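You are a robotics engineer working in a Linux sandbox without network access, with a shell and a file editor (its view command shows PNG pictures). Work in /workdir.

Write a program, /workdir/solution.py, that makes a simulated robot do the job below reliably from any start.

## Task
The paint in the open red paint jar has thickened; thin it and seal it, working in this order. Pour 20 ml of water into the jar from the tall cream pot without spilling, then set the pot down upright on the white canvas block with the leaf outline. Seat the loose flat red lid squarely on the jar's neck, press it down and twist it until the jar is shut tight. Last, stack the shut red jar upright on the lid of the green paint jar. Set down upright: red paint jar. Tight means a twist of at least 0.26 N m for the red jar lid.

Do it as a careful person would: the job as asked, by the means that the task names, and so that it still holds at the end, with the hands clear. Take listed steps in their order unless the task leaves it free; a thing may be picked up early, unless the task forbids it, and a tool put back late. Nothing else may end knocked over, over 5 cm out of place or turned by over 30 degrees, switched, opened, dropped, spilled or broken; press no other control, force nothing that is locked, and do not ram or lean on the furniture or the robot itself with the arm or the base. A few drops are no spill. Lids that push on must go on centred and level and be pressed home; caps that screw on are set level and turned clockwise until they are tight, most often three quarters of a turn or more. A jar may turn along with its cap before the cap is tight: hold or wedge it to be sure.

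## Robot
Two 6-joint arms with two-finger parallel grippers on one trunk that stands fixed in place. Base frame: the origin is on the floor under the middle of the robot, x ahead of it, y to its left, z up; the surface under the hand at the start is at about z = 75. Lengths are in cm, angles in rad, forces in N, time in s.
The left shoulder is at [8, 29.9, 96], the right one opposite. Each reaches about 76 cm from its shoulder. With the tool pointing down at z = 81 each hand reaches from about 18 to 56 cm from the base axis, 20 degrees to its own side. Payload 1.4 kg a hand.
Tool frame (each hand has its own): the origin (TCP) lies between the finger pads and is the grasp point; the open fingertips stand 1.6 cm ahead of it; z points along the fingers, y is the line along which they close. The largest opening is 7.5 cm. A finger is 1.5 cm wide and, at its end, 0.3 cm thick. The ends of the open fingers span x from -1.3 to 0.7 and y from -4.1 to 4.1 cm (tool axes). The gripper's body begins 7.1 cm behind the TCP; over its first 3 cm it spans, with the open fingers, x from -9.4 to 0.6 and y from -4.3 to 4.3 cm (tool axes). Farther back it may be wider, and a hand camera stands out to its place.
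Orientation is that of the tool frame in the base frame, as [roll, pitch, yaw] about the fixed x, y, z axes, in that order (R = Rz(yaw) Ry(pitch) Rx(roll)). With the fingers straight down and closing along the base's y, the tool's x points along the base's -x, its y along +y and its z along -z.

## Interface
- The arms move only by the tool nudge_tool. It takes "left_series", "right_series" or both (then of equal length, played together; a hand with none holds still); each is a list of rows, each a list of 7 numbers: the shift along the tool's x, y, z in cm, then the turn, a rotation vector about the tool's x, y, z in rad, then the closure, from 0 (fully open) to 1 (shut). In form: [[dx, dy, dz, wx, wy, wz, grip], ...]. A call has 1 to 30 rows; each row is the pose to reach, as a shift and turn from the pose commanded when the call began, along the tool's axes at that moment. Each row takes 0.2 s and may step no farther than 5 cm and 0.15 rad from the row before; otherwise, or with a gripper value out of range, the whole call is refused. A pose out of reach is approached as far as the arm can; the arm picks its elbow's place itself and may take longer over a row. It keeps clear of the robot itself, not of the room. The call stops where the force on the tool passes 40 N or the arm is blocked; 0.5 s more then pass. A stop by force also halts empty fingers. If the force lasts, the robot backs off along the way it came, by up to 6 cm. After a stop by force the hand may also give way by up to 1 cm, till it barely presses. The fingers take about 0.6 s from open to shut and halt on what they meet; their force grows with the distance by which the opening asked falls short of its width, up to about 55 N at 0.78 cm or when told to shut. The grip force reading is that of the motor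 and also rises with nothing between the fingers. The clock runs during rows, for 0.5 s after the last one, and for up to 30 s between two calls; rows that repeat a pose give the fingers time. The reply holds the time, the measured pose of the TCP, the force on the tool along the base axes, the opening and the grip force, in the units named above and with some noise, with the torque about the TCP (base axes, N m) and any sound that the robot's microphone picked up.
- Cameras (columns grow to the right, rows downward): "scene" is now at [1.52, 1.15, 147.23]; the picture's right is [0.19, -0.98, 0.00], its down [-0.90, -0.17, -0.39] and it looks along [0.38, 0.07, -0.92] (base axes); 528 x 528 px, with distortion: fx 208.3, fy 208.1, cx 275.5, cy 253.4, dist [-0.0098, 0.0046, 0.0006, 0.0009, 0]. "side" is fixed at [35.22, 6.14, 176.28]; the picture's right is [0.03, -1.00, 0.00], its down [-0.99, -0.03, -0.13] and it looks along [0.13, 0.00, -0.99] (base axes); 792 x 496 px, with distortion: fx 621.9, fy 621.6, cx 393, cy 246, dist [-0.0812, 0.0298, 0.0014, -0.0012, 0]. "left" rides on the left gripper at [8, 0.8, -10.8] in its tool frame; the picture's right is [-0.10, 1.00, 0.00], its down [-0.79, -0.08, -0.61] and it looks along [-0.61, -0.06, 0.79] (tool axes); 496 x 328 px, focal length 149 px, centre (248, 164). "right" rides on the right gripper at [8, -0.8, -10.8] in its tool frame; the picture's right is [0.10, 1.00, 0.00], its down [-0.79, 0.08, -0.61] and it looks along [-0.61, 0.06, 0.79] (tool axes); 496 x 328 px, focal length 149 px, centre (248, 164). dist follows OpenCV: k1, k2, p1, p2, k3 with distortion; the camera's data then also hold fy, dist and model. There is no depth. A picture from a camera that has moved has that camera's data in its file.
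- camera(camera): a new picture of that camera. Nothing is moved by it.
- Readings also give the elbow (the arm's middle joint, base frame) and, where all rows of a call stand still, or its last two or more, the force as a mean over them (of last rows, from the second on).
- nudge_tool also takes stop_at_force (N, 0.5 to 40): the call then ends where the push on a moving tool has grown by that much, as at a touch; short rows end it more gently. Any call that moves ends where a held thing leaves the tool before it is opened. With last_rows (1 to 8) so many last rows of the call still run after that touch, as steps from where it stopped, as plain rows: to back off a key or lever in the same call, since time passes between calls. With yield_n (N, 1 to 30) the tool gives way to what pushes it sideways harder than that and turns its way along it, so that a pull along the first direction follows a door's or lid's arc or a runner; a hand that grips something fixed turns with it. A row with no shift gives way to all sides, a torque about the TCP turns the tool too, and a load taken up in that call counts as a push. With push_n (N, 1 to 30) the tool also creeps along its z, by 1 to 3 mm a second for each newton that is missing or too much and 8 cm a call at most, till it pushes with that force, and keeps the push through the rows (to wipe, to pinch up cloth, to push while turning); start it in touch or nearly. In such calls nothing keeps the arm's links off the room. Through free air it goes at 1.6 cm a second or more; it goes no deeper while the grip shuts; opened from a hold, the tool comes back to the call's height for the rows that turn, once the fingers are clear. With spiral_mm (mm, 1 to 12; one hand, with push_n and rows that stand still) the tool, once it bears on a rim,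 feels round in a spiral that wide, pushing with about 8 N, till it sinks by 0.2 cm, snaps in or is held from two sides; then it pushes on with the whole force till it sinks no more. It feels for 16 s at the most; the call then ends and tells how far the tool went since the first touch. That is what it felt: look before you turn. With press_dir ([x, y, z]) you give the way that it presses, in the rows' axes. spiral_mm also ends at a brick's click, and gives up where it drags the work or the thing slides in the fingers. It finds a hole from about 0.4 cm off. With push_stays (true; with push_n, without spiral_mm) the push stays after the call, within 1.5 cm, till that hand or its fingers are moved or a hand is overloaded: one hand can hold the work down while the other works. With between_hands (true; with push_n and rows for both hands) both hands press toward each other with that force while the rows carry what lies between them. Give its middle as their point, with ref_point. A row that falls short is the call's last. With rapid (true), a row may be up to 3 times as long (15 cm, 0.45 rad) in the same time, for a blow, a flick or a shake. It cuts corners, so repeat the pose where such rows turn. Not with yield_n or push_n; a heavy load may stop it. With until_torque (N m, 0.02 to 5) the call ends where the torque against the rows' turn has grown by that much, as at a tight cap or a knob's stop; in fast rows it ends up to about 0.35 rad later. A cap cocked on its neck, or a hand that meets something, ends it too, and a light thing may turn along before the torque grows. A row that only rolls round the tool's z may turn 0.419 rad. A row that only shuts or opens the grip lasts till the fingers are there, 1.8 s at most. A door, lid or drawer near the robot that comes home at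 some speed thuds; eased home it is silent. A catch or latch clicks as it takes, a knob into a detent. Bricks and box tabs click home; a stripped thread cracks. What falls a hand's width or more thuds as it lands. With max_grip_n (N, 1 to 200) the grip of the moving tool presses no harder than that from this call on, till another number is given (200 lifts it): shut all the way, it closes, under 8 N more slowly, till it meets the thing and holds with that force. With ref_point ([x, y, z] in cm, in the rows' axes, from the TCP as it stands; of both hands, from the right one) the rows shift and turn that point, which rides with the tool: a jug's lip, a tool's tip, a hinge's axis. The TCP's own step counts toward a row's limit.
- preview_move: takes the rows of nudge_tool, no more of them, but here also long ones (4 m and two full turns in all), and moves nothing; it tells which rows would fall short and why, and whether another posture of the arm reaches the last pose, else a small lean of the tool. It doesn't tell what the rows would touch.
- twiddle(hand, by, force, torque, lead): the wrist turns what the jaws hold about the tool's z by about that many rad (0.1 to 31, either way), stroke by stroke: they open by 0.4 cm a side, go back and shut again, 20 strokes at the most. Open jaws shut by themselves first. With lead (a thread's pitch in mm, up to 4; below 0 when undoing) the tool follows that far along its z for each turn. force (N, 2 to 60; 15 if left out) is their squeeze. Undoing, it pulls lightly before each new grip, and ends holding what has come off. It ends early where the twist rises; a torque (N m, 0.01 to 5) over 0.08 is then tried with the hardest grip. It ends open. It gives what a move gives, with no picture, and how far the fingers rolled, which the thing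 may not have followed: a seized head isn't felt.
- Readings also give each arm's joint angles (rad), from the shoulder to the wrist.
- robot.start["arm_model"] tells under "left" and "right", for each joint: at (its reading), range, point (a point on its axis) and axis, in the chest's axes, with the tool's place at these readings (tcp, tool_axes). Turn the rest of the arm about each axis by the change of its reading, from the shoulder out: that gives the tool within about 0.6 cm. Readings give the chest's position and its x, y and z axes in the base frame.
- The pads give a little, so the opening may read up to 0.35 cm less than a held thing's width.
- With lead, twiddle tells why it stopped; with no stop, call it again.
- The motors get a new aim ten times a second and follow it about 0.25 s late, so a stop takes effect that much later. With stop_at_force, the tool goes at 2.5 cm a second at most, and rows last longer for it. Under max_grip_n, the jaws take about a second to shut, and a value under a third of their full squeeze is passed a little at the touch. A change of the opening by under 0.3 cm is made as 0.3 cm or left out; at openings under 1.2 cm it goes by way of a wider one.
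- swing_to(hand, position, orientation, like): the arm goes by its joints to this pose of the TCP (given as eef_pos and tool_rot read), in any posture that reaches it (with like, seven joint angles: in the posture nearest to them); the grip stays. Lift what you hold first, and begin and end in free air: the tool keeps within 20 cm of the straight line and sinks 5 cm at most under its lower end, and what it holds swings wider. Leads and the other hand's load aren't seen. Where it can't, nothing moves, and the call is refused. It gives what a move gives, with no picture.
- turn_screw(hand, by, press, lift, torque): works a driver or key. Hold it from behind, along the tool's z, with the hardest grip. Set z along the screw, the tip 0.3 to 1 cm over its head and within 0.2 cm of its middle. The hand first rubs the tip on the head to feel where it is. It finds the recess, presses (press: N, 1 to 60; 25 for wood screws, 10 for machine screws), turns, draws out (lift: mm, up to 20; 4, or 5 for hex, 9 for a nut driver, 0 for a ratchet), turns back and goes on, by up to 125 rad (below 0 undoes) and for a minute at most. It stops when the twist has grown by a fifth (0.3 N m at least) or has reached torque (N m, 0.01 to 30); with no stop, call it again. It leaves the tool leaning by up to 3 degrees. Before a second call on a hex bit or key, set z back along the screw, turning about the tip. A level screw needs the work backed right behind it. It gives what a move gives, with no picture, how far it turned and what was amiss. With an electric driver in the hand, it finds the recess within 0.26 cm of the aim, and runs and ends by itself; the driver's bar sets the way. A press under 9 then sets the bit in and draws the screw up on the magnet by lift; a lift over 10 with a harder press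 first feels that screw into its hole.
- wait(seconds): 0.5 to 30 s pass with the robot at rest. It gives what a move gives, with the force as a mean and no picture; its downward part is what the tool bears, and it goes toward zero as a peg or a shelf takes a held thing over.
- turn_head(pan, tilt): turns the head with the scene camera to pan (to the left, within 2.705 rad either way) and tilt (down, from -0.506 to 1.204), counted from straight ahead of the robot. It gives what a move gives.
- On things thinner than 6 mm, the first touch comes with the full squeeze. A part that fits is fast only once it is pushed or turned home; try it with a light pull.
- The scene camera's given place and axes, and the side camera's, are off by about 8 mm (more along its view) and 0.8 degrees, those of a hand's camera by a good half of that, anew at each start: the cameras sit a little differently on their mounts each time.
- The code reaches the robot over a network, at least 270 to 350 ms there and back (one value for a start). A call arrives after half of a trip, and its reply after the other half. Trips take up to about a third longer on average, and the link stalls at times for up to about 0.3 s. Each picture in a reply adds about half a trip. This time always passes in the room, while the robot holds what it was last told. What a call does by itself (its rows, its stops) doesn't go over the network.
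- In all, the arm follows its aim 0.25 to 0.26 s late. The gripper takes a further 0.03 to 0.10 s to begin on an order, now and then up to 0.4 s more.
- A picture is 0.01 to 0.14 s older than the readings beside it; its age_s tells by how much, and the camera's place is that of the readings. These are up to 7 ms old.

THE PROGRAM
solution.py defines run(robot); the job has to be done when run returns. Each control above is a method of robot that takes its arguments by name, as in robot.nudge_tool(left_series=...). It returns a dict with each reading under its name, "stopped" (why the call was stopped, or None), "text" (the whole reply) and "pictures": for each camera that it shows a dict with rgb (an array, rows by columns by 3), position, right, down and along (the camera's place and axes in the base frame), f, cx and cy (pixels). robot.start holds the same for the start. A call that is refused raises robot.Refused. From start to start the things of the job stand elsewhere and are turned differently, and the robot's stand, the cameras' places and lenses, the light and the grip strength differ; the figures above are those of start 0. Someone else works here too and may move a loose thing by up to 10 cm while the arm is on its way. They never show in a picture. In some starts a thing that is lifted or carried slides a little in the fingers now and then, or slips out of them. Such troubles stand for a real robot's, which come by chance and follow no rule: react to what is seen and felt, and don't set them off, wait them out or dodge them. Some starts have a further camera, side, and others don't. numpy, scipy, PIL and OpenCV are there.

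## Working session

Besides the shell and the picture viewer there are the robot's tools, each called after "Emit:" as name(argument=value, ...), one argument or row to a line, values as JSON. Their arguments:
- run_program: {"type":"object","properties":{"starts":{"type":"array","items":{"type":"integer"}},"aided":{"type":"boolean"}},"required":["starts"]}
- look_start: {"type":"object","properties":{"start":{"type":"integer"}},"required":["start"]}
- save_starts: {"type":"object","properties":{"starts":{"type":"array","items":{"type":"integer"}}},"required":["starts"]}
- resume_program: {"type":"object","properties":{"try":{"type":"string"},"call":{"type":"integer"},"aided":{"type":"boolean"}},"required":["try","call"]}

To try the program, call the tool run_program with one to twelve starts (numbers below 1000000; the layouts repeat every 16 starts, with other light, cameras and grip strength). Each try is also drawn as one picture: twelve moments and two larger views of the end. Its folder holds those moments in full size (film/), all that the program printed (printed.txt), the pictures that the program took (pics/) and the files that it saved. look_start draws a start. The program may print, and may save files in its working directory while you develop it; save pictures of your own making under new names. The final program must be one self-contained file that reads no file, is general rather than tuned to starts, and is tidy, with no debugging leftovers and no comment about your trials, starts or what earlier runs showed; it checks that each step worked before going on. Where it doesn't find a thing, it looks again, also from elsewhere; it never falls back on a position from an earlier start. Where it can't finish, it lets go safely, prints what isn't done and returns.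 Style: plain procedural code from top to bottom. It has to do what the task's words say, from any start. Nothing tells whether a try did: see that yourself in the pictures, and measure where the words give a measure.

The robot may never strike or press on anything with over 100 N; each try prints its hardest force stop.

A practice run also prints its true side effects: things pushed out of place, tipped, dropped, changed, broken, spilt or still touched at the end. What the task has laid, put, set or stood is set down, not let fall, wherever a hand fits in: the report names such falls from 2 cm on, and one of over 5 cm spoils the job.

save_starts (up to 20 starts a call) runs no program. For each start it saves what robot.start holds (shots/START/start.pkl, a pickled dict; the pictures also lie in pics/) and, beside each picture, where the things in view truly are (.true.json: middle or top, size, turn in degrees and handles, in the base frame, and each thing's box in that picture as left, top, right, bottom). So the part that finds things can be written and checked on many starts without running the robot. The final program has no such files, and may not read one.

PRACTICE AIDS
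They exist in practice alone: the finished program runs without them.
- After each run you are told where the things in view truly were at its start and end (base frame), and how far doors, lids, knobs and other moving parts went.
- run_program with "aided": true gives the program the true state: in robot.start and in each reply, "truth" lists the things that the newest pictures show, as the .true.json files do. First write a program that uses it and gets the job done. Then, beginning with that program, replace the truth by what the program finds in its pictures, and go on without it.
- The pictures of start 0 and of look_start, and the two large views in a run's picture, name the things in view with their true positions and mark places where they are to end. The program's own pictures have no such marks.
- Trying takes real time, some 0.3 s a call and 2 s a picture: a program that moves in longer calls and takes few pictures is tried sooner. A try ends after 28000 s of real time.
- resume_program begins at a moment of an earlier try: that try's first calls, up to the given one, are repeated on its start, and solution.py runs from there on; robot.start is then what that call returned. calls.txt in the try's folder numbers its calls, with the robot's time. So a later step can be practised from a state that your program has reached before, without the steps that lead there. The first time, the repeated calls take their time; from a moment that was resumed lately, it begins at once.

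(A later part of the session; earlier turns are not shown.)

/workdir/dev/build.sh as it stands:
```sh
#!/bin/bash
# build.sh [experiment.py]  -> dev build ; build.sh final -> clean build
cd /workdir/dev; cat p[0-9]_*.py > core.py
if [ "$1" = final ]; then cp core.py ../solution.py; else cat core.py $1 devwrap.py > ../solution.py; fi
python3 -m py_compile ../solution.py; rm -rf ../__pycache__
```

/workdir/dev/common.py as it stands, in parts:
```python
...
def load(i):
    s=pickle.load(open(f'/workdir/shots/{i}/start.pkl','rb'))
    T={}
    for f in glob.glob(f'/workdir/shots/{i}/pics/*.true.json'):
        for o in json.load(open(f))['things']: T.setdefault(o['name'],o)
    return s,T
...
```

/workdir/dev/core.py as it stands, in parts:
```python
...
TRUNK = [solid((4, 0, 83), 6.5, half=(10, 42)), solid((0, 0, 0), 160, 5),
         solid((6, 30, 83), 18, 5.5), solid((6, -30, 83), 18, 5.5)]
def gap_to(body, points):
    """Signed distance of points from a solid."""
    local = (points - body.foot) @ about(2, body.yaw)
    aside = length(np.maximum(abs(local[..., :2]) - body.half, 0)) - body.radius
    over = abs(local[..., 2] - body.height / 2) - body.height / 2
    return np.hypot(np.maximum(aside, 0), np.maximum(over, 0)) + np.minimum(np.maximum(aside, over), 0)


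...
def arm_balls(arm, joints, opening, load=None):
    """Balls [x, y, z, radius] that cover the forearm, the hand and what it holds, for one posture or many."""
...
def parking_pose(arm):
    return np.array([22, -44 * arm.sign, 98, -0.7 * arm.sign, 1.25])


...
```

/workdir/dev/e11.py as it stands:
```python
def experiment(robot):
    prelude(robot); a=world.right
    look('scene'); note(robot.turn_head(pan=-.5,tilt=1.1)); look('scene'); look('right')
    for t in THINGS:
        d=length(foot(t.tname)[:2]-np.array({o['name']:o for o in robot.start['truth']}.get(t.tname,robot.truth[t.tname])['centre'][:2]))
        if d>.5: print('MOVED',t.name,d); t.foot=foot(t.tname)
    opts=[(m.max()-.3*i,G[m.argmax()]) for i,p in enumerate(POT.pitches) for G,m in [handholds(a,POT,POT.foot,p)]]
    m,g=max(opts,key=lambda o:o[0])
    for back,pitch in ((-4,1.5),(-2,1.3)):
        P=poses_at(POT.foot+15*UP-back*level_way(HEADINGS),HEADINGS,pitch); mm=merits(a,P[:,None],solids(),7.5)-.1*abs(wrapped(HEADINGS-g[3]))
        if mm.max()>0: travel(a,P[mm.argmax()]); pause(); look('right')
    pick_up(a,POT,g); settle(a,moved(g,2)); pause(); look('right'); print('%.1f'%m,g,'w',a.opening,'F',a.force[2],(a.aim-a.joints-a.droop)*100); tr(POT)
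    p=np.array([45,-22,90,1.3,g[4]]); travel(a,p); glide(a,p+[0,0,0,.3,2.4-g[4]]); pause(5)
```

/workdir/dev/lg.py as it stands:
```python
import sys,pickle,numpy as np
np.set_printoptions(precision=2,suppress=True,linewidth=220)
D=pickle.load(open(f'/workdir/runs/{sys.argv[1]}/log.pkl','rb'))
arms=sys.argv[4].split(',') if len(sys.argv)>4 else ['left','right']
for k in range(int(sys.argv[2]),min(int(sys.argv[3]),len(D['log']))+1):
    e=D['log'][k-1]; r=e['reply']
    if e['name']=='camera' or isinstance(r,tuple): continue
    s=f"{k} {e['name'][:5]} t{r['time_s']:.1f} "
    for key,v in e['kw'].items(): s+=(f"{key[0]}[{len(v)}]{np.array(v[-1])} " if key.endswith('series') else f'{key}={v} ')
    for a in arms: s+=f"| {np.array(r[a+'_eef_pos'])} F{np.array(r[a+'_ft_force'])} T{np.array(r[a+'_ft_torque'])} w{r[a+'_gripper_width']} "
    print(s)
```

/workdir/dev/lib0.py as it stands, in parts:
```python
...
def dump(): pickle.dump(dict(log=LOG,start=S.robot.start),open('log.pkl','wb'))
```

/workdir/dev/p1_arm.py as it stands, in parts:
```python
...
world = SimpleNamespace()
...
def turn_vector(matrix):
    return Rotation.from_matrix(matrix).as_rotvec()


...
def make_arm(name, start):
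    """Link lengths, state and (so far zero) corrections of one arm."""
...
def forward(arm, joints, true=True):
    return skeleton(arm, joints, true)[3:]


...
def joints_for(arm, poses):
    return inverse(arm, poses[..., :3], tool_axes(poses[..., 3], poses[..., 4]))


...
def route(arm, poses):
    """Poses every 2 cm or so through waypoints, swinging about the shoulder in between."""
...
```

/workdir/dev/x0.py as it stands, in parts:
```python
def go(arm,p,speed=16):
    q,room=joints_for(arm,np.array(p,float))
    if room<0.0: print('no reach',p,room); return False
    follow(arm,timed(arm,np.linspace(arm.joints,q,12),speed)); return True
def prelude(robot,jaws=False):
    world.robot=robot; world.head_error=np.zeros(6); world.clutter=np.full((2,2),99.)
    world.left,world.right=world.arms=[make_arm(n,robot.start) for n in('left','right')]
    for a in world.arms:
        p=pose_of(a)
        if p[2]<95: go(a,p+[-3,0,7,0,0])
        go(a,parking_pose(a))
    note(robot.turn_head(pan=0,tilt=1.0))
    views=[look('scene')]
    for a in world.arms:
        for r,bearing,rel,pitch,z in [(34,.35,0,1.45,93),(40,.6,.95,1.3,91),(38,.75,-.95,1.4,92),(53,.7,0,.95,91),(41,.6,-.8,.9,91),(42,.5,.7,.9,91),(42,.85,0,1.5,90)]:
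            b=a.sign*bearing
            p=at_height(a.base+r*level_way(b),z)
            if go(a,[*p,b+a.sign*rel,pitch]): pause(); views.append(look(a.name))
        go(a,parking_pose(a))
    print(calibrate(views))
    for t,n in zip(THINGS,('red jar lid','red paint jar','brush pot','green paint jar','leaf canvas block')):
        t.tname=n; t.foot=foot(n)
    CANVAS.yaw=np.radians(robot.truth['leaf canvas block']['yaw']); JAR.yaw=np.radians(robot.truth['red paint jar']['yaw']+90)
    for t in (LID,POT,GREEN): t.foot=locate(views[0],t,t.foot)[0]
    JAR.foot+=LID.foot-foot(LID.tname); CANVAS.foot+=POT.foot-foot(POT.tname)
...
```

Emit:
run_program(
  starts=[96,97],
  aided=true,
)

```text
start 96: the program ran to its end; ended at 159 s after 72 calls; force stops 0; side effects: brush pot tipped; spilled 49 ml or g; brush pot is still touched; something was spilt; picture: runs/027_start96/film.png
truly, at the start (base frame, cm): brush pot middle [50.1, 9.2, 80.0], turned -2.0 degrees; red paint jar middle [53.0, 31.9, 78.0], turned -171.0 degrees; leaf canvas block middle [42.8, -15.1, 75.8], turned 84.0 degrees; green paint jar middle [63.0, 11.8, 78.0], turned -45.0 degrees; red jar lid middle [42.0, 19.8, 75.7], turned -180.0 degrees; juice cup middle [73.6, -16.0, 79.9], turned 180.0 degrees; green jar lid middle [63.0, 11.8, 80.6], turned -45.0 degrees; water bottle middle [83.2, -25.6, 89.4], turned 158.0 degrees
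truly, at the end (base frame, cm): brush pot middle [46.0, -20.6, 90.3], turned -11.0 degrees; red paint jar middle [53.0, 31.9, 78.0], turned -171.0 degrees; leaf canvas block middle [42.8, -15.1, 75.8], turned 84.0 degrees; green paint jar middle [63.0, 11.8, 78.0], turned -45.0 degrees; juice cup middle [73.6, -16.0, 79.9], turned 180.0 degrees; green jar lid middle [63.0, 11.8, 80.6], turned -45.0 degrees; water bottle middle [83.2, -25.6, 89.4], turned 158.0 degrees; red jar lid middle [42.0, 19.8, 75.7], turned -180.0 degrees; green bottle cap middle [83.2, -25.6, 103.3], turned 158.0 degrees; yellow jar lid middle [73.0, 10.6, 80.6], turned -36.0 degrees; yellow paint jar middle [73.0, 10.6, 78.0], turned -36.0 degrees
#49 calibration: 104 pairs of pictures agree within 0.54 px
#49 True
#68 2.1 [50.9   7.52 80.5   0.7   0.55] w 6.88 F -4.4 [-0.33 -0.48 -1.08  1.6  -0.2  -0.01]
#68     pot [49.8, 8.8, 81.8] y-1 t0 
#72 cpu 14

start 97: the program crashed; ended at 140 s after 72 calls; force stops 0; side effects: brush pot is still touched; picture: runs/027_start97/film.png
truly, at the start (base frame, cm): brush pot middle [30.3, -20.0, 80.0], turned -130.0 degrees; red paint jar middle [41.3, -1.4, 78.0], turned 88.0 degrees; leaf canvas block middle [18.9, -45.2, 75.8], turned -122.0 degrees; green paint jar middle [37.4, -27.5, 78.0], turned -90.0 degrees; green jar lid middle [37.4, -27.5, 80.6], turned -90.0 degrees; yellow jar lid middle [43.6, -35.4, 80.6], turned -81.0 degrees; yellow paint jar middle [43.6, -35.4, 78.0], turned -81.0 degrees; red jar lid middle [28.2, -7.0, 75.7], turned 135.0 degrees; juice cup middle [37.2, -59.9, 79.9], turned 135.0 degrees
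truly, at the end (base frame, cm): brush pot middle [45.2, -22.4, 89.5], turned -125.0 degrees; red paint jar middle [41.3, -1.4, 78.0], turned 88.0 degrees; leaf canvas block middle [18.9, -45.2, 75.8], turned -122.0 degrees; green paint jar middle [37.4, -27.5, 78.0], turned -90.0 degrees; green jar lid middle [37.4, -27.5, 80.6], turned -90.0 degrees; yellow jar lid middle [43.6, -35.4, 80.6], turned -81.0 degrees; yellow paint jar middle [43.6, -35.4, 78.0], turned -81.0 degrees; red jar lid middle [28.2, -7.0, 75.7], turned 135.0 degrees; juice cup middle [37.2, -59.9, 79.9], turned 135.0 degrees; flower canvas block middle [79.2, -39.6, 75.8], turned -132.0 degrees; blue round brush middle [88.0, -21.6, 75.5], turned 140.0 degrees
#48 calibration: 102 pairs of pictures agree within 0.57 px
#48 True
#71 1.5 [ 29.94 -19.42  80.5    1.22   0.55] w 6.91 F -5.7 [-0.18 -0.91 -1.21  2.44 -0.51 -1.23]
#71     pot [30.6, -19.9, 82.2] y-130 t0 
#72 cpu 15
Traceback (most recent call last):
  File "solution.py", line 821, in run
    try: _main(rec)
         ~~~~~^^^^^
  File "solution.py", line 783, in experiment
    p=np.array([45,-22,90,1.3,g[4]]); travel(a,p); glide(a,p+[0,0,0,.3,2.4-g[4]]); pause(5)
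                                                   ~~~~~^^^^^^^^^^^^^^^^^^^^^^^^^
  File "solution.py", line 252, in glide
    raise Trouble(f"the {arm.name} hand can't reach {np.round(poses[-1][:3], 1)}")
<run_path>.Trouble: the right hand can't reach [ 45. -22.  90.]
```

```bash
cd /workdir/dev; sed -i 's/p=np.array(\[45,-22,90,1.3,g\[4\]\]); travel(a,p); glide(a,p+\[0,0,0,.3,2.4-g\[4\]\]); pause(5)/p=np.array([42,-22,91,1.3,g[4]]); travel(a,p); glide(a,p+[0,0,0,.5,1.75]); pause(6)/; s/    print(calibrate(views))/    calibrate(views)/' e11.py x0.py; cat x0.py e11.py > e.py; ./build.sh e.py
```

```text
(no output)
```

Emit:
run_program(
  starts=[98,99,100,101,102,103,104,105,106,107,108,110],
  aided=true,
)

```text
start 98: the program ran to its end; ended at 167 s after 83 calls; force stops 0; side effects: brush pot tipped; spilled 57 ml or g; brush pot is still touched; something was spilt; picture: runs/028_start98/film.png
truly, at the start (base frame, cm): brush pot middle [43.5, -4.1, 80.0], turned 79.0 degrees; red paint jar middle [46.0, 14.7, 78.0], turned -15.0 degrees; leaf canvas block middle [39.4, -16.4, 75.8], turned -179.0 degrees; green paint jar middle [61.8, -3.0, 78.0], turned -45.0 degrees; red jar lid middle [40.8, 5.0, 75.7], turned 180.0 degrees; framed basket painting middle [60.6, -74.3, 101.9], turned 144.0 degrees; green jar lid middle [61.8, -3.0, 80.6], turned -45.0 degrees
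truly, at the end (base frame, cm): brush pot middle [41.1, -22.4, 91.0], turned -165.0 degrees; red paint jar middle [46.0, 14.7, 78.0], turned -15.0 degrees; leaf canvas block middle [39.4, -16.4, 75.8], turned -179.0 degrees; green paint jar middle [61.8, -3.0, 78.0], turned -45.0 degrees; juice cup middle [63.6, -26.0, 79.9], turned 180.0 degrees; green jar lid middle [61.8, -3.0, 80.6], turned -45.0 degrees; red jar lid middle [40.8, 5.0, 75.7], turned 180.0 degrees; water bottle middle [73.2, -35.6, 89.4], turned 158.0 degrees; yellow jar lid middle [71.8, -4.2, 80.6], turned -36.0 degrees; green bottle cap middle [73.2, -35.6, 103.3], turned 158.0 degrees; yellow paint jar middle [71.8, -4.2, 78.0], turned -36.0 degrees; sponge middle [53.0, 52.0, 76.6]
#48 calibration: 105 pairs of pictures agree within 0.50 px
#79 2.1 [44.36 -4.32 80.5   0.    0.55] w 6.85 F -1.3 [-0.25  1.34 -0.26 -0.6  -0.21 -0.69]
#79     pot [43.3, -4.1, 81.9] y78 t0 
#83 cpu 12

start 99: the program crashed; ended at 142 s after 71 calls; force stops 0; side effects: none; picture: runs/028_start99/film.png
truly, at the start (base frame, cm): brush pot middle [40.4, 2.7, 80.0], turned -126.0 degrees; red paint jar middle [38.9, 24.0, 78.0], turned 12.0 degrees; leaf canvas block middle [40.0, -16.9, 75.8], turned -168.0 degrees; green paint jar middle [59.6, 7.0, 78.0], turned -45.0 degrees; red jar lid middle [38.6, 15.0, 75.7], turned 180.0 degrees; green jar lid middle [59.6, 7.0, 80.6], turned -45.0 degrees; juice cup middle [63.6, -16.0, 79.9], turned 180.0 degrees
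truly, at the end (base frame, cm): brush pot middle [42.7, -6.2, 80.0], turned -113.0 degrees; red paint jar middle [38.9, 24.0, 78.0], turned 12.0 degrees; leaf canvas block middle [40.1, -17.4, 75.8], turned -170.0 degrees; green paint jar middle [59.6, 7.0, 78.0], turned -45.0 degrees; juice cup middle [63.6, -16.0, 79.9], turned 180.0 degrees; green jar lid middle [59.6, 7.0, 80.6], turned -45.0 degrees; red jar lid middle [38.6, 15.0, 75.7], turned 180.0 degrees; yellow jar lid middle [69.6, 5.8, 80.6], turned -36.0 degrees; water bottle middle [73.2, -25.6, 89.4], turned 158.0 degrees; yellow paint jar middle [69.6, 5.8, 78.0], turned -36.0 degrees; green bottle cap middle [73.2, -25.6, 103.3], turned 158.0 degrees; sponge middle [53.0, 62.0, 76.6]; bottle side tripod leg middle [72.2, -43.8, 76.3], turned to -0.0 degrees (shut 0.0, open 72.0)
truly, parts that move: bottle side tripod leg turns from 0 (shut) to 72 (open) degrees: -0 at the start, -0 to -0 on the way, -0 at the end
#48 calibration: 102 pairs of pictures agree within 0.52 px
#70 2.1 [39.48  2.8  80.5   0.7   0.55] w 6.94 F -5.4 [-0.1  -1.5   1.11  0.64 -0.41  0.43]
#70     pot [40.1, 2.4, 81.9] y-126 t1 
#71   [71] STOPPED stopped in row 7 (right hand): the held thing left the tool; the commanded pose is now the measured one
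#71   [71] stopped in row 7 (right hand) : the held thing left the tool; the commanded pose is now the measured one
#71 cpu 13
Traceback (most recent call last):
  File "solution.py", line 821, in run
    try: _main(rec)
         ~~~~~^^^^^
  File "solution.py", line 783, in experiment
    p=np.array([42,-22,91,1.3,g[4]]); travel(a,p); glide(a,p+[0,0,0,.5,1.75]); pause(6)
                                      ~~~~~~^^^^^
  File "solution.py", line 630, in travel
    glide(arm, *max(ways)[2], goal, speed=speed)
    ~~~~~^^^^^^^^^^^^^^^^^^^^^^^^^^^^^^^^^^^^^^^
  File "solution.py", line 254, in glide
    follow(arm, timed(arm, path, speed), slack)
    ~~~~~~^^^^^^^^^^^^^^^^^^^^^^^^^^^^^^^^^^^^^
  File "solution.py", line 220, in follow
    note(reply)
    ~~~~^^^^^^^
  File "solution.py", line 182, in note
    raise Trouble(f"the {name} slipped from the {arm.name} hand")
<run_path>.Trouble: the pot slipped from the right hand

start 100: the program ran to its end; ended at 165 s after 79 calls; force stops 0; side effects: brush pot tipped; spilled 49 ml or g; brush pot is still touched; something was spilt; picture: runs/028_start100/film.png
truly, at the start (base frame, cm): brush pot middle [50.0, -11.3, 80.0], turned 180.0 degrees; red paint jar middle [50.8, -2.9, 78.0], turned -106.0 degrees; leaf canvas block middle [52.6, -31.5, 75.8], turned 122.0 degrees; green paint jar middle [63.0, -5.3, 78.0], turned -45.0 degrees; red jar lid middle [42.0, 2.7, 75.7], turned 180.0 degrees; green jar lid middle [63.0, -5.3, 80.6], turned -45.0 degrees
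truly, at the end (base frame, cm): brush pot middle [41.3, -22.3, 91.0], turned -175.0 degrees; red paint jar middle [50.8, -2.9, 78.0], turned -106.0 degrees; leaf canvas block middle [52.6, -31.5, 75.8], turned 122.0 degrees; green paint jar middle [63.0, -5.3, 78.0], turned -45.0 degrees; red jar lid middle [42.0, 2.7, 75.7], turned 180.0 degrees; green jar lid middle [63.0, -5.3, 80.6], turned -45.0 degrees; juice cup middle [73.6, -21.0, 79.9], turned 180.0 degrees; yellow jar lid middle [73.0, -6.5, 80.6], turned -36.0 degrees; yellow paint jar middle [73.0, -6.5, 78.0], turned -36.0 degrees; water bottle middle [83.2, -30.6, 89.4], turned 158.0 degrees; green bottle cap middle [83.2, -30.6, 103.3], turned 158.0 degrees
#48 calibration: 105 pairs of pictures agree within 0.52 px
#75 2.0 [ 50.72 -11.86  80.5    0.87   0.55] w 6.85 F -2.3 [ 0.08 -0.2   0.81 -0.44  0.37 -0.37]
#75     pot [50.0, -11.3, 82.0] y180 t0 
#79 cpu 12

start 101: the program ran to its end; ended at 161 s after 77 calls; force stops 0; side effects: brush pot tipped; spilled 52 ml or g; brush pot is still touched; something was spilt; picture: runs/028_start101/film.png
truly, at the start (base frame, cm): brush pot middle [43.2, -9.7, 80.0], turned 160.0 degrees; red paint jar middle [46.5, 13.8, 78.0], turned -79.0 degrees; leaf canvas block middle [49.4, -25.4, 75.8], turned -2.0 degrees; green paint jar middle [67.8, -3.0, 78.0], turned -45.0 degrees; red jar lid middle [46.8, 5.0, 75.7], turned 180.0 degrees
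truly, at the end (base frame, cm): brush pot middle [42.4, -22.5, 91.2], turned -174.0 degrees; red paint jar middle [46.5, 13.8, 78.0], turned -79.0 degrees; leaf canvas block middle [49.4, -25.4, 75.8], turned -2.0 degrees; green paint jar middle [67.8, -3.0, 78.0], turned -45.0 degrees; juice cup middle [68.6, -26.0, 79.9], turned 180.0 degrees; red jar lid middle [46.8, 5.0, 75.7], turned 180.0 degrees; green jar lid middle [67.8, -3.0, 80.6], turned -45.0 degrees; water bottle middle [78.2, -35.6, 89.4], turned 158.0 degrees; green bottle cap middle [78.2, -35.6, 103.3], turned 158.0 degrees; yellow jar lid middle [77.8, -4.2, 80.6], turned -36.0 degrees; yellow paint jar middle [77.8, -4.2, 78.0], turned -36.0 degrees; sponge middle [58.0, 52.0, 76.6]
#48 calibration: 100 pairs of pictures agree within 0.52 px
#73 2.1 [43.2  -9.76 80.5   0.52  0.55] w 6.83 F -3.5 [ 0.38 -0.46  1.03  0.99  0.66  0.63]
#73     pot [43.2, -9.9, 81.9] y159 t0 
#77 cpu 12

start 102: the program ran to its end; ended at 151 s after 71 calls; force stops 0; side effects: brush pot tipped; spilled 46 ml or g; brush pot is still touched; something was spilt; picture: runs/028_start102/film.png
truly, at the start (base frame, cm): brush pot middle [41.8, 7.5, 80.0], turned -167.0 degrees; red paint jar middle [49.6, 34.4, 78.0], turned 130.0 degrees; leaf canvas block middle [46.1, -13.1, 75.8], turned 37.0 degrees; green paint jar middle [58.0, 12.2, 78.0], turned -45.0 degrees; red jar lid middle [37.0, 20.2, 75.7], turned -180.0 degrees; juice cup middle [68.6, -21.0, 79.9], turned 180.0 degrees; water bottle middle [78.2, -30.6, 89.4], turned 158.0 degrees; green jar lid middle [58.0, 12.2, 80.6], turned -45.0 degrees; green bottle cap middle [78.2, -30.6, 103.3], turned 158.0 degrees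; bottle side tripod leg middle [77.2, -48.8, 76.3], turned to -0.0 degrees (shut 0.0, open 72.0)
truly, at the end (base frame, cm): brush pot middle [41.7, -22.6, 91.5], turned 179.0 degrees; red paint jar middle [49.6, 34.4, 78.0], turned 130.0 degrees; leaf canvas block middle [46.1, -13.1, 75.8], turned 37.0 degrees; green paint jar middle [58.0, 12.2, 78.0], turned -45.0 degrees; juice cup middle [68.6, -21.0, 79.9], turned 180.0 degrees; red jar lid middle [37.0, 20.2, 75.7], turned -180.0 degrees; water bottle middle [78.2, -30.6, 89.4], turned 158.0 degrees; green jar lid middle [58.0, 12.2, 80.6], turned -45.0 degrees; green bottle cap middle [78.2, -30.6, 103.3], turned 158.0 degrees; yellow jar lid middle [68.0, 11.0, 80.6], turned -36.0 degrees; sponge middle [58.0, 57.0, 76.6]; yellow paint jar middle [68.0, 11.0, 78.0], turned -36.0 degrees
truly, parts that move: bottle side tripod leg turns from 0 (shut) to 72 (open) degrees: -0 at the start, -0 to -0 on the way, -0 at the end
#49 calibration: 105 pairs of pictures agree within 0.44 px
#67 2.1 [41.86  7.76 80.5   0.87  0.55] w 6.92 F -5.2 [-0.22 -1.51  0.57  1.08 -0.06 -0.19]
#67     pot [41.5, 7.1, 81.9] y-167 t1 
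#71 cpu 11

start 103: the program ran to its end; ended at 165 s after 79 calls; force stops 0; side effects: brush pot tipped; spilled 52 ml or g; brush pot is still touched; something was spilt; picture: runs/028_start103/film.png
truly, at the start (base frame, cm): brush pot middle [47.6, -19.7, 80.0], turned 22.0 degrees; red paint jar middle [43.5, 7.5, 78.0], turned 51.0 degrees; leaf canvas block middle [37.4, -36.8, 75.8], turned -58.0 degrees; green paint jar middle [58.0, -10.7, 78.0], turned -45.0 degrees; red jar lid middle [37.0, -2.7, 75.7], turned 180.0 degrees; green jar lid middle [58.0, -10.7, 80.6], turned -45.0 degrees
truly, at the end (base frame, cm): brush pot middle [41.5, -23.3, 90.9], turned -130.0 degrees; red paint jar middle [43.5, 7.5, 78.0], turned 51.0 degrees; leaf canvas block middle [37.4, -36.8, 75.8], turned -58.0 degrees; green paint jar middle [58.0, -10.7, 78.0], turned -45.0 degrees; green jar lid middle [58.0, -10.7, 80.6], turned -45.0 degrees; red jar lid middle [37.0, -2.7, 75.7], turned 180.0 degrees; juice cup middle [68.6, -21.0, 79.9], turned 180.0 degrees; yellow jar lid middle [68.0, -11.9, 80.6], turned -36.0 degrees; yellow paint jar middle [68.0, -11.9, 78.0], turned -36.0 degrees; water bottle middle [78.2, -30.6, 89.4], turned 158.0 degrees; green bottle cap middle [78.2, -30.6, 103.3], turned 158.0 degrees; sponge middle [58.0, 57.0, 76.6]
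truly, parts that move: bottle side tripod leg turns from 0 (shut) to 72 (open) degrees: -0 at the start, -0 to -0 on the way, -0 at the end; camera swivel turns from -90 (shut) to 90 (open) degrees: -0 at the start, -0 to -0 on the way, -0 at the end; camera head turns from -30 (shut) to 30 (open) degrees: -0 at the start, -0 to -0 on the way, -0 at the end
#48 calibration: 105 pairs of pictures agree within 0.49 px
#75 2.1 [ 47.96 -18.96  80.5    0.17   0.55] w 6.99 F -5.6 [ 0.75 -1.66 -0.43  1.61 -0.08  0.06]
#75     pot [47.6, -19.8, 82.0] y22 t0 
#79 cpu 12

start 104: the program ran to its end; ended at 165 s after 80 calls; force stops 0; side effects: brush pot tipped; spilled 52 ml or g; brush pot is still touched; something was spilt; picture: runs/028_start104/film.png
truly, at the start (base frame, cm): brush pot middle [31.6, -4.1, 80.0], turned -95.0 degrees; red paint jar middle [41.2, 10.4, 78.0], turned 177.0 degrees; leaf canvas block middle [41.0, -23.9, 75.8], turned -162.0 degrees; green paint jar middle [54.2, 7.0, 78.0], turned -45.0 degrees; red jar lid middle [33.2, 15.0, 75.7], turned -180.0 degrees; green jar lid middle [54.2, 7.0, 80.6], turned -45.0 degrees; yellow jar lid middle [64.2, 5.8, 80.6], turned -36.0 degrees; yellow paint jar middle [64.2, 5.8, 78.0], turned -36.0 degrees
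truly, at the end (base frame, cm): brush pot middle [42.6, -22.1, 91.4], turned 56.0 degrees; red paint jar middle [41.2, 10.4, 78.0], turned 177.0 degrees; leaf canvas block middle [41.0, -23.9, 75.8], turned -162.0 degrees; green paint jar middle [54.2, 7.0, 78.0], turned -45.0 degrees; green jar lid middle [54.2, 7.0, 80.6], turned -45.0 degrees; juice cup middle [73.6, -16.0, 79.9], turned 180.0 degrees; yellow jar lid middle [64.2, 5.8, 80.6], turned -36.0 degrees; yellow paint jar middle [64.2, 5.8, 78.0], turned -36.0 degrees; red jar lid middle [33.2, 15.0, 75.7], turned -180.0 degrees; water bottle middle [83.2, -25.6, 89.4], turned 158.0 degrees; green bottle cap middle [83.2, -25.6, 103.3], turned 158.0 degrees
#48 calibration: 105 pairs of pictures agree within 0.49 px
#76 1.9 [31.44 -4.2  80.5   1.22  0.55] w 6.93 F -5.1 [ 0.03 -0.36  0.13 -0.57  0.51 -0.33]
#76     pot [31.5, -4.4, 81.8] y-98 t1 
#80 cpu 12

start 105: the program ran to its end; ended at 157 s after 77 calls; force stops 0; side effects: brush pot tipped; spilled 59 ml or g; brush pot is still touched; something was spilt; picture: runs/028_start105/film.png
truly, at the start (base frame, cm): brush pot middle [33.3, -2.4, 80.0], turned 160.0 degrees; red paint jar middle [51.6, 23.0, 78.0], turned -49.0 degrees; leaf canvas block middle [37.5, -29.0, 75.8], turned -156.0 degrees; green paint jar middle [54.3, 2.0, 78.0], turned -45.0 degrees; red jar lid middle [33.3, 10.0, 75.7], turned 180.0 degrees; green jar lid middle [54.3, 2.0, 80.6], turned -45.0 degrees; yellow jar lid middle [64.3, 0.8, 80.6], turned -36.0 degrees; yellow paint jar middle [64.3, 0.8, 78.0], turned -36.0 degrees
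truly, at the end (base frame, cm): brush pot middle [43.4, -20.2, 91.1], turned -163.0 degrees; red paint jar middle [51.6, 23.0, 78.0], turned -49.0 degrees; leaf canvas block middle [37.5, -29.0, 75.8], turned -156.0 degrees; green paint jar middle [54.3, 2.0, 78.0], turned -45.0 degrees; green jar lid middle [54.3, 2.0, 80.6], turned -45.0 degrees; juice cup middle [68.6, -21.0, 79.9], turned 180.0 degrees; yellow jar lid middle [64.3, 0.8, 80.6], turned -36.0 degrees; yellow paint jar middle [64.3, 0.8, 78.0], turned -36.0 degrees; red jar lid middle [33.3, 10.0, 75.7], turned 180.0 degrees; water bottle middle [78.2, -30.6, 89.4], turned 158.0 degrees; green bottle cap middle [78.2, -30.6, 103.3], turned 158.0 degrees; sponge middle [58.0, 57.0, 76.6]
#48 calibration: 103 pairs of pictures agree within 0.51 px
#73 2.1 [32.78 -3.72 80.5   1.22  0.55] w 6.81 F -5.4 [-0.33 -1.15 -0.25 -0.21  0.07 -0.04]
#73     pot [33.6, -2.6, 81.9] y152 t0 
#77 cpu 11

start 106: the program crashed; ended at 151 s after 76 calls; force stops 0; side effects: brush pot tipped; spilled 42 ml or g; something was spilt; picture: runs/028_start106/film.png
truly, at the start (base frame, cm): brush pot middle [40.4, -3.0, 80.0], turned 60.0 degrees; red paint jar middle [43.6, 17.9, 78.0], turned 1.0 degrees; leaf canvas block middle [37.9, -21.8, 75.8], turned -123.0 degrees; green paint jar middle [61.1, 2.0, 78.0], turned -45.0 degrees; red jar lid middle [40.1, 10.0, 75.7], turned -180.0 degrees; green jar lid middle [61.1, 2.0, 80.6], turned -45.0 degrees
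truly, at the end (base frame, cm): brush pot middle [49.0, -8.5, 78.5], turned 140.0 degrees; red paint jar middle [43.6, 17.9, 78.0], turned 1.0 degrees; leaf canvas block middle [37.9, -21.8, 75.8], turned -123.0 degrees; green paint jar middle [61.1, 2.0, 78.0], turned -45.0 degrees; juice cup middle [63.6, -21.0, 79.9], turned 180.0 degrees; green jar lid middle [61.1, 2.0, 80.6], turned -45.0 degrees; water bottle middle [73.2, -30.6, 89.4], turned 158.0 degrees; red jar lid middle [40.1, 10.0, 75.7], turned -180.0 degrees; green bottle cap middle [73.2, -30.6, 103.3], turned 158.0 degrees; yellow jar lid middle [71.1, 0.8, 80.6], turned -36.0 degrees; yellow paint jar middle [71.1, 0.8, 78.0], turned -36.0 degrees; sponge middle [53.0, 57.0, 76.6]
truly, parts that move: bottle side tripod leg turns from 0 (shut) to 72 (open) degrees: -0 at the start, -0 to -0 on the way, -0 at the end
#48 calibration: 105 pairs of pictures agree within 0.53 px
#75 2.1 [40.96 -2.92 80.5   0.7   0.55] w 6.91 F -4.4 [-0.44 -0.25  0.58 -0.39  0.04 -0.27]
#75     pot [40.3, -3.0, 82.0] y59 t0 
#76   [76] STOPPED stopped in row 9 (right hand): the held thing left the tool; the commanded pose is now the measured one
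#76   [76] stopped in row 9 (right hand) : the held thing left the tool; the commanded pose is now the measured one
#76 cpu 12
Traceback (most recent call last):
  File "solution.py", line 821, in run
    try: _main(rec)
         ~~~~~^^^^^
  File "solution.py", line 783, in experiment
    p=np.array([42,-22,91,1.3,g[4]]); travel(a,p); glide(a,p+[0,0,0,.5,1.75]); pause(6)
                                      ~~~~~~^^^^^
  File "solution.py", line 630, in travel
    glide(arm, *max(ways)[2], goal, speed=speed)
    ~~~~~^^^^^^^^^^^^^^^^^^^^^^^^^^^^^^^^^^^^^^^
  File "solution.py", line 254, in glide
    follow(arm, timed(arm, path, speed), slack)
    ~~~~~~^^^^^^^^^^^^^^^^^^^^^^^^^^^^^^^^^^^^^
  File "solution.py", line 220, in follow
    note(reply)
    ~~~~^^^^^^^
  File "solution.py", line 182, in note
    raise Trouble(f"the {name} slipped from the {arm.name} hand")
<run_path>.Trouble: the pot slipped from the right hand

start 107: the program ran to its end; ended at 163 s after 76 calls; force stops 0; side effects: brush pot tipped; spilled 59 ml or g; brush pot is still touched; something was spilt; picture: runs/028_start107/film.png
truly, at the start (base frame, cm): brush pot middle [41.6, 1.4, 80.0], turned -5.0 degrees; red paint jar middle [45.4, 32.7, 78.0], turned -100.0 degrees; leaf canvas block middle [40.0, -12.0, 75.8], turned -172.0 degrees; green paint jar middle [58.0, 19.4, 78.0], turned -45.0 degrees; red jar lid middle [37.0, 27.4, 75.7], turned -180.0 degrees; juice cup middle [68.6, -21.0, 79.9], turned 180.0 degrees; water bottle middle [78.2, -30.6, 89.4], turned 158.0 degrees; green jar lid middle [58.0, 19.4, 80.6], turned -45.0 degrees; green bottle cap middle [78.2, -30.6, 103.3], turned 158.0 degrees; bottle side tripod leg middle [77.2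, -48.8, 76.3], turned to -0.0 degrees (shut 0.0, open 72.0)
truly, at the end (base frame, cm): brush pot middle [42.0, -21.8, 91.4], turned -23.0 degrees; red paint jar middle [45.4, 32.7, 78.0], turned -100.0 degrees; leaf canvas block middle [40.0, -12.0, 75.8], turned -172.0 degrees; green paint jar middle [58.0, 19.4, 78.0], turned -45.0 degrees; juice cup middle [68.6, -21.0, 79.9], turned 180.0 degrees; red jar lid middle [37.0, 27.4, 75.7], turned -180.0 degrees; water bottle middle [78.2, -30.6, 89.4], turned 158.0 degrees; green bottle cap middle [78.2, -30.6, 103.3], turned 158.0 degrees; sponge middle [58.0, 57.0, 76.6]; green jar lid middle [58.0, 19.4, 80.6], turned -45.0 degrees
truly, parts that move: bottle side tripod leg turns from 0 (shut) to 72 (open) degrees: -0 at the start, -0 to -0 on the way, -0 at the end
#49 calibration: 100 pairs of pictures agree within 0.51 px
#72 2.1 [41.98  0.84 80.5   0.17  0.55] w 6.94 F -4.4 [ 0.38 -1.28  1.    0.18  0.67  0.49]
#72     pot [41.5, 1.3, 81.9] y-2 t0 
#76 cpu 12

start 108: the program crashed; ended at 125 s after 64 calls; force stops 0; side effects: none; picture: runs/028_start108/film.png
truly, at the start (base frame, cm): brush pot middle [31.9, -29.8, 80.0], turned 38.0 degrees; red paint jar middle [46.6, -4.5, 78.0], turned 93.0 degrees; leaf canvas block middle [20.4, -44.3, 75.8], turned -178.0 degrees; green paint jar middle [42.8, -32.2, 78.0], turned -90.0 degrees; green jar lid middle [42.8, -32.2, 80.6], turned -90.0 degrees; yellow jar lid middle [49.0, -40.1, 80.6], turned -81.0 degrees; red jar lid middle [33.6, -11.7, 75.7], turned 135.0 degrees; yellow paint jar middle [49.0, -40.1, 78.0], turned -81.0 degrees; juice cup middle [30.2, -59.9, 79.9], turned 135.0 degrees; green bottle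 cap middle [30.2, -73.4, 103.3], turned 113.0 degrees; water bottle middle [30.2, -73.4, 89.4], turned 113.0 degrees
truly, at the end (base frame, cm): brush pot middle [31.9, -29.8, 80.0], turned 38.0 degrees; red paint jar middle [46.6, -4.5, 78.0], turned 93.0 degrees; leaf canvas block middle [20.4, -44.3, 75.8], turned -178.0 degrees; green paint jar middle [42.8, -32.2, 78.0], turned -90.0 degrees; green jar lid middle [42.8, -32.2, 80.6], turned -90.0 degrees; red jar lid middle [33.6, -11.7, 75.7], turned 135.0 degrees; yellow jar lid middle [49.0, -40.1, 80.6], turned -81.0 degrees; yellow paint jar middle [49.0, -40.1, 78.0], turned -81.0 degrees; juice cup middle [30.2, -59.9, 79.9], turned 135.0 degrees
#48 calibration: 105 pairs of pictures agree within 0.46 px
#63   [63] right hand out of reach, approached as far as the arm can : row 6 (row 6: the arm would meet the robot's body; short by 1.2 cm and 0.017 rad)
#63   REFUSED nudge_tool row 1 steps farther than a row can; nothing moved
#64 cpu 12
Traceback (most recent call last):
  File "solution.py", line 821, in run
    try: _main(rec)
         ~~~~~^^^^^
  File "solution.py", line 782, in experiment
    pick_up(a,POT,g); settle(a,moved(g,2)); pause(); look('right'); print('%.1f'%m,g,'w',a.opening,'F',a.force[2],(a.aim-a.joints-a.droop)*100); tr(POT)
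    ~~~~~~~^^^^^^^^^
  File "solution.py", line 700, in pick_up
    glide(arm, moved(grasp, back=0.6 * APPROACH), speed=6)
    ~~~~~^^^^^^^^^^^^^^^^^^^^^^^^^^^^^^^^^^^^^^^^^^^^^^^^^
  File "solution.py", line 254, in glide
    follow(arm, timed(arm, path, speed), slack)
    ~~~~~~^^^^^^^^^^^^^^^^^^^^^^^^^^^^^^^^^^^^^
  File "solution.py", line 216, in follow
    reply = world.robot.nudge_tool(**{arm.name + "_series": np.array(rows).tolist()})
  File "solution.py", line 805, in call
    if isinstance(r,tuple): raise s.Refused(*r)
                            ^^^^^^^^^^^^^^^^^^^
Refused: row 1 steps farther than a row can; nothing moved

start 110: the program ran to its end; ended at 165 s after 75 calls; force stops 0; side effects: brush pot tipped; spilled 48 ml or g; brush pot is still touched; something was spilt; picture: runs/028_start110/film.png
truly, at the start (base frame, cm): brush pot middle [32.0, 7.7, 80.0], turned 104.0 degrees; red paint jar middle [43.8, 24.2, 78.0], turned -60.0 degrees; leaf canvas block middle [41.8, -18.3, 75.8], turned -36.0 degrees; green paint jar middle [53.0, 11.0, 78.0], turned -45.0 degrees; juice cup middle [63.6, -21.0, 79.9], turned 180.0 degrees; red jar lid middle [32.0, 19.0, 75.7], turned -180.0 degrees; water bottle middle [73.2, -30.6, 89.4], turned 158.0 degrees; green jar lid middle [53.0, 11.0, 80.6], turned -45.0 degrees; green bottle cap middle [73.2, -30.6, 103.3], turned 158.0 degrees; bottle side tripod leg middle [72.2, -48.8, 76.3], turned to -0.0 degrees (shut 0.0, open 72.0); camera swivel middle [75.1, -52.0, 92.4], turned to -0.0 degrees (shut -90.0, open 90.0); stick camera middle [75.1, -52.1, 83.7], turned 158.0 degrees; camera head middle [75.1, -52.0, 94.7], turned to -0.0 degrees (shut -30.0, open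 30.0); yellow jar lid middle [63.0, 9.8, 80.6], turned -36.0 degrees; yellow paint jar middle [63.0, 9.8, 78.0], turned -36.0 degrees; pink rinse cup middle [81.9, -41.0, 80.0], turned -180.0 degrees
truly, at the end (base frame, cm): brush pot middle [42.4, -21.8, 91.7], turned -162.0 degrees; red paint jar middle [43.8, 24.2, 78.0], turned -60.0 degrees; leaf canvas block middle [41.8, -18.3, 75.8], turned -36.0 degrees; green paint jar middle [53.0, 11.0, 78.0], turned -45.0 degrees; juice cup middle [63.6, -21.0, 79.9], turned 180.0 degrees; water bottle middle [73.2, -30.6, 89.4], turned 158.0 degrees; green bottle cap middle [73.2, -30.6, 103.3], turned 158.0 degrees; red jar lid middle [32.0, 19.0, 75.7], turned -180.0 degrees; green jar lid middle [53.0, 11.0, 80.6], turned -45.0 degrees; yellow jar lid middle [63.0, 9.8, 80.6], turned -36.0 degrees; sponge middle [53.0, 57.0, 76.6]; yellow paint jar middle [63.0, 9.8, 78.0], turned -36.0 degrees; bottle side tripod leg middle [72.2, -48.8, 76.3], turned to -0.0 degrees (shut 0.0, open 72.0); camera swivel middle [75.1, -52.0, 92.4], turned to -0.0 degrees (shut -90.0, open 90.0); camera head middle [75.1, -52.0, 94.7], turned to -0.0 degrees (shut -30.0, open 30.0)
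truly, parts that move: bottle side tripod leg turns from 0 (shut) to 72 (open) degrees: -0 at the start, -0 to -0 on the way, -0 at the end; camera swivel turns from -90 (shut) to 90 (open) degrees: -0 at the start, -0 to -0 on the way, -0 at the end; camera head turns from -30 (shut) to 30 (open) degrees: -0 at the start, -0 to -0 on the way, -0 at the end
#49 calibration: 105 pairs of pictures agree within 0.55 px
#71 2.1 [32.24  7.18 80.5   0.87  0.55] w 6.8 F -4.7 [-0.03 -1.34  0.68  0.06 -0.04 -0.46]
#71     pot [31.4, 6.9, 81.8] y104 t0 
#75 cpu 12
```

```bash
cd /workdir/dev
python3 lg.py 028_start99 66 72 right;  python3 lg.py 028_start106 71 77 right; python3 lg.py 028_start108 62 64 right; python3 - <<'E'
import pickle,numpy as np
np.set_printoptions(precision=2,suppress=True,linewidth=200)
D=pickle.load(open('/workdir/runs/028_start108/log.pkl','rb')); print(D['log'][62]['reply']['text']); print(np.array(D['log'][63]['kw']['right_series']))
for r,k in ((99,71),(106,76)):
    D=pickle.load(open(f'/workdir/runs/028_start{r}/log.pkl','rb')); print(np.array(D['log'][k-1]['kw']['right_series'])[:10,:3].T)
E
ls ../runs/028_start106/film
```

```text
66 nudge t134.3 r[1][0. 0. 0. 0. 0. 0. 1.] | [40.26  3.37 81.29] F[-3.  -3.5  1.9] T[-0.01 -0.04 -0.05] w6.94 
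67 nudge t136.2 r[5][-5.24  0.41 -1.27  0.01 -0.09  0.01  1.  ] | [40.22  3.41 83.41] F[ 0.5 -1.3 -5.6] T[ 0.07 -0.04 -0.01] w6.94 
68 nudge t137.2 r[1][ 0.93 -0.18 -0.5  -0.01  0.02  0.01  1.  ] | [39.97  3.16 83.3 ] F[ 2.7  3.1 -4.7] T[-0.03 -0.02  0.02] w6.94 
69 wait t138.5 seconds=0.5 | [39.97  3.15 83.3 ] F[ 2.2  2.7 -5.4] T[ 0.   -0.08 -0.01] w6.94 
71 nudge t141.5 r[12][ -0.35 -20.99 -16.69  -0.5    0.03  -0.34   1.  ] | [ 44.4  -10.87  89.78] F[-0.1  0.6 -0.4] T[-0.01 -0.01 -0.05] w0.0 
71 nudge t143.4 r[1][-0.68 -0.21  0.16 -0.01 -0.01 -0.01  1.  ] | [40.49 -3.04 82.11] F[-1.1 -0.1 -5.6] T[ 0.06 -0.04 -0.04] w6.91 
72 nudge t144.5 r[1][-0.23  0.31  0.21 -0.01 -0.02 -0.01  1.  ] | [40.65 -2.71 82.36] F[-1. -1.  0.] T[-0.06  0.13 -0.03] w6.91 
73 nudge t145.6 r[1][ 0.84 -0.45 -0.33  0.02  0.02  0.02  1.  ] | [40.52 -3.01 82.17] F[ 2.8  1.7 -3.6] T[-0.05  0.    0.05] w6.91 
74 wait t146.9 seconds=0.5 | [40.51 -3.01 82.16] F[ 2.5  1.1 -4.4] T[0.01 0.01 0.05] w6.91 
76 nudge t150.5 r[10][ -1.33 -15.06 -14.06  -0.55   0.03  -0.3    1.  ] | [ 42.49 -19.88  91.04] F[0.6 0.6 0.2] T[ 0.   -0.02 -0.01] w0.0 
63 nudge t124.8 r[8][12.91 -1.07  0.6   0.04 -0.24 -0.02  0.  ] | [ 28.   -25.83  87.11] F[-0.5 -4.2  0.4] T[-0.01  0.04  0.03] w7.5 
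time_s: 124.8
left_eef_pos: [22.1, 44.01, 98.09]
left_tool_rot: [-3.138, 0.33, -2.438]
left_ft_force: [0.5, -0.9, -0.3]
left_ft_torque: [-0.01, 0.04, 0.06]
left_gripper_width: 7.5
left_gripper_force: 0.0
left_joint angles: [-0.719, -0.367, 0.0, 2.114, 1.065, 1.562, -0.016]
left_elbow: [0.37, 25.11, 120.7]
right_eef_pos: [28.0, -25.83, 87.11]
right_tool_rot: [-3.091, 0.949, 2.313]
right_ft_force: [-0.5, -4.2, 0.4]
right_ft_torque: [-0.01, 0.04, 0.03]
right_gripper_width: 7.5
right_gripper_force: 0.0
right_joint angles: [0.7, -0.094, 0.0, 2.52, 0.745, 2.52, 1.571]
right_elbow: [5.61, -30.31, 122.29]
right hand out of reach, approached as far as the arm can: row 6 (row 6: the arm would meet the robot's body; short by 1.2 cm and 0.017 rad)
right joints allow a turn about the tool's z of: [0.349, 0.0]
chest position: [-0.02, 0.0, 96.0]
chest axes: [[1.0, 0.0, 0.0], [0.0, 1.0, 0.0], [0.0, 0.0, 1.0]]
head pan, tilt: [-0.499, 1.1]
[[-2.73  2.23 -0.61 -0.05  0.    0.15  0.  ]
 [-2.38  2.24 -0.07 -0.05  0.    0.15  0.  ]
 [-1.86  2.22  0.72 -0.06 -0.01  0.16  0.  ]
 [-1.32  2.21  1.53 -0.06 -0.01  0.16  0.  ]
 [-0.78  2.2   2.35 -0.06 -0.02  0.16  0.  ]
 [-0.43  2.18  2.88 -0.06 -0.02  0.16  0.  ]
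 [-0.26  2.15  3.15 -0.06 -0.02  0.16  0.  ]]
[[ -0.09  -0.33  -0.62  -0.82  -0.93  -1.77  -1.72  -1.62  -1.47  -0.46]
 [ -0.93  -2.58  -5.    -7.36  -9.62 -11.99 -14.08 -16.04 -17.85 -19.47]
 [ -0.34  -1.12  -2.41  -3.81  -5.36  -6.81  -8.63 -10.57 -12.61 -14.44]]
[[ -0.14  -0.39  -0.68  -1.72  -1.84  -1.91  -1.97  -1.2   -1.26  -1.33]
 [ -0.57  -2.07  -4.26  -6.54  -8.56 -10.43 -12.15 -13.63 -14.61 -15.06]
 [ -0.59  -1.52  -3.01  -4.41  -6.18  -8.08 -10.09 -11.87 -13.31 -14.06]]
00_0s.png
01_9s.png
02_19s.png
03_36s.png
04_52s.png
05_62s.png
06_72s.png
07_85s.png
08_107s.png
09_123s.png
10_140s.png
11_151s.png
```

```bash
cd /workdir/dev; cat > e12.py <<'E'
def experiment(robot):
    world.robot=robot; world.head_error=np.zeros(6); world.clutter=np.full((2,2),99.)
    world.left,world.right=world.arms=[make_arm(n,robot.start) for n in('left','right')]
    rng=np.random.default_rng(1); out=[]
    for a in world.arms: go(a,parking_pose(a))
    a=world.right; home=np.array([40,-30,92,0,1.0]); go(a,home)
    p0,R0=forward(a,a.aim,true=False)
    while len(out)<500:
        P=np.array([rng.uniform(14,40),rng.uniform(-52,12),rng.uniform(77,95),rng.uniform(-2.2,2.8),rng.uniform(.1,1.7)])
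        q,room=joints_for(a,P)
        if room<.04: continue
        b=arm_balls(a,q,7.5); g=min((gap_to(t,b[:,:3])-b[:,3]).min() for t in TRUNK)
        if not -1<g<6: continue
        far=P.copy(); far[:2]+=(9,0); 
        path,rm=joints_for(a,route(a,[home,far,P]))
        if rm.min()<0: continue
        path=path[np.linspace(0,len(path)-1,9).astype(int)[1:]]
        rows=[[*(R0.T@(p-p0)),*turn_vector(R0.T@R),0] for p,R in zip(*forward(a,path,true=False))]
        try: r=robot.r.preview_move(right_series=np.array(rows).tolist())['text']
        except robot.Refused as e: r='REF '+str(e)
        out.append((P,path,r))
    _pk.dump(out,open('probe.pkl','wb'))
    for o in out[:3]: print(o[2][:400])
E
cat x0.py e12.py > e.py; ./build.sh e.py
```

```text
(no output)
```

Emit:
run_program(
  starts=[13],
  aided=true,
)

```text
start 13: the program ran to its end; ended at 164 s after 503 calls; force stops 0; side effects: none; picture: runs/029_start13/film.png
truly, at the start (base frame, cm): brush pot middle [40.4, -11.2, 80.0], turned -41.0 degrees; red paint jar middle [37.1, 8.5, 78.0], turned -173.0 degrees; leaf canvas block middle [34.2, -31.2, 75.8], turned 76.0 degrees; green paint jar middle [58.0, -9.3, 78.0], turned -45.0 degrees; red jar lid middle [37.0, -1.3, 75.7], turned 180.0 degrees; green jar lid middle [58.0, -9.3, 80.6], turned -45.0 degrees
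truly, at the end (base frame, cm): brush pot middle [40.4, -11.2, 80.0], turned -41.0 degrees; red paint jar middle [37.1, 8.5, 78.0], turned -173.0 degrees; leaf canvas block middle [34.2, -31.2, 75.8], turned 76.0 degrees; green paint jar middle [58.0, -9.3, 78.0], turned -45.0 degrees; green jar lid middle [58.0, -9.3, 80.6], turned -45.0 degrees; juice cup middle [68.6, -21.0, 79.9], turned 180.0 degrees; red jar lid middle [37.0, -1.3, 75.7], turned 180.0 degrees; yellow jar lid middle [68.0, -10.5, 80.6], turned -36.0 degrees; yellow paint jar middle [68.0, -10.5, 78.0], turned -36.0 degrees; water bottle middle [78.2, -30.6, 89.4], turned 158.0 degrees; green bottle cap middle [78.2, -30.6, 103.3], turned 158.0 degrees; sponge middle [58.0, 57.0, 76.6]
#3 every row is in reach
#3 every row is in reach
#3 every row is in reach
#3 cpu 2
```

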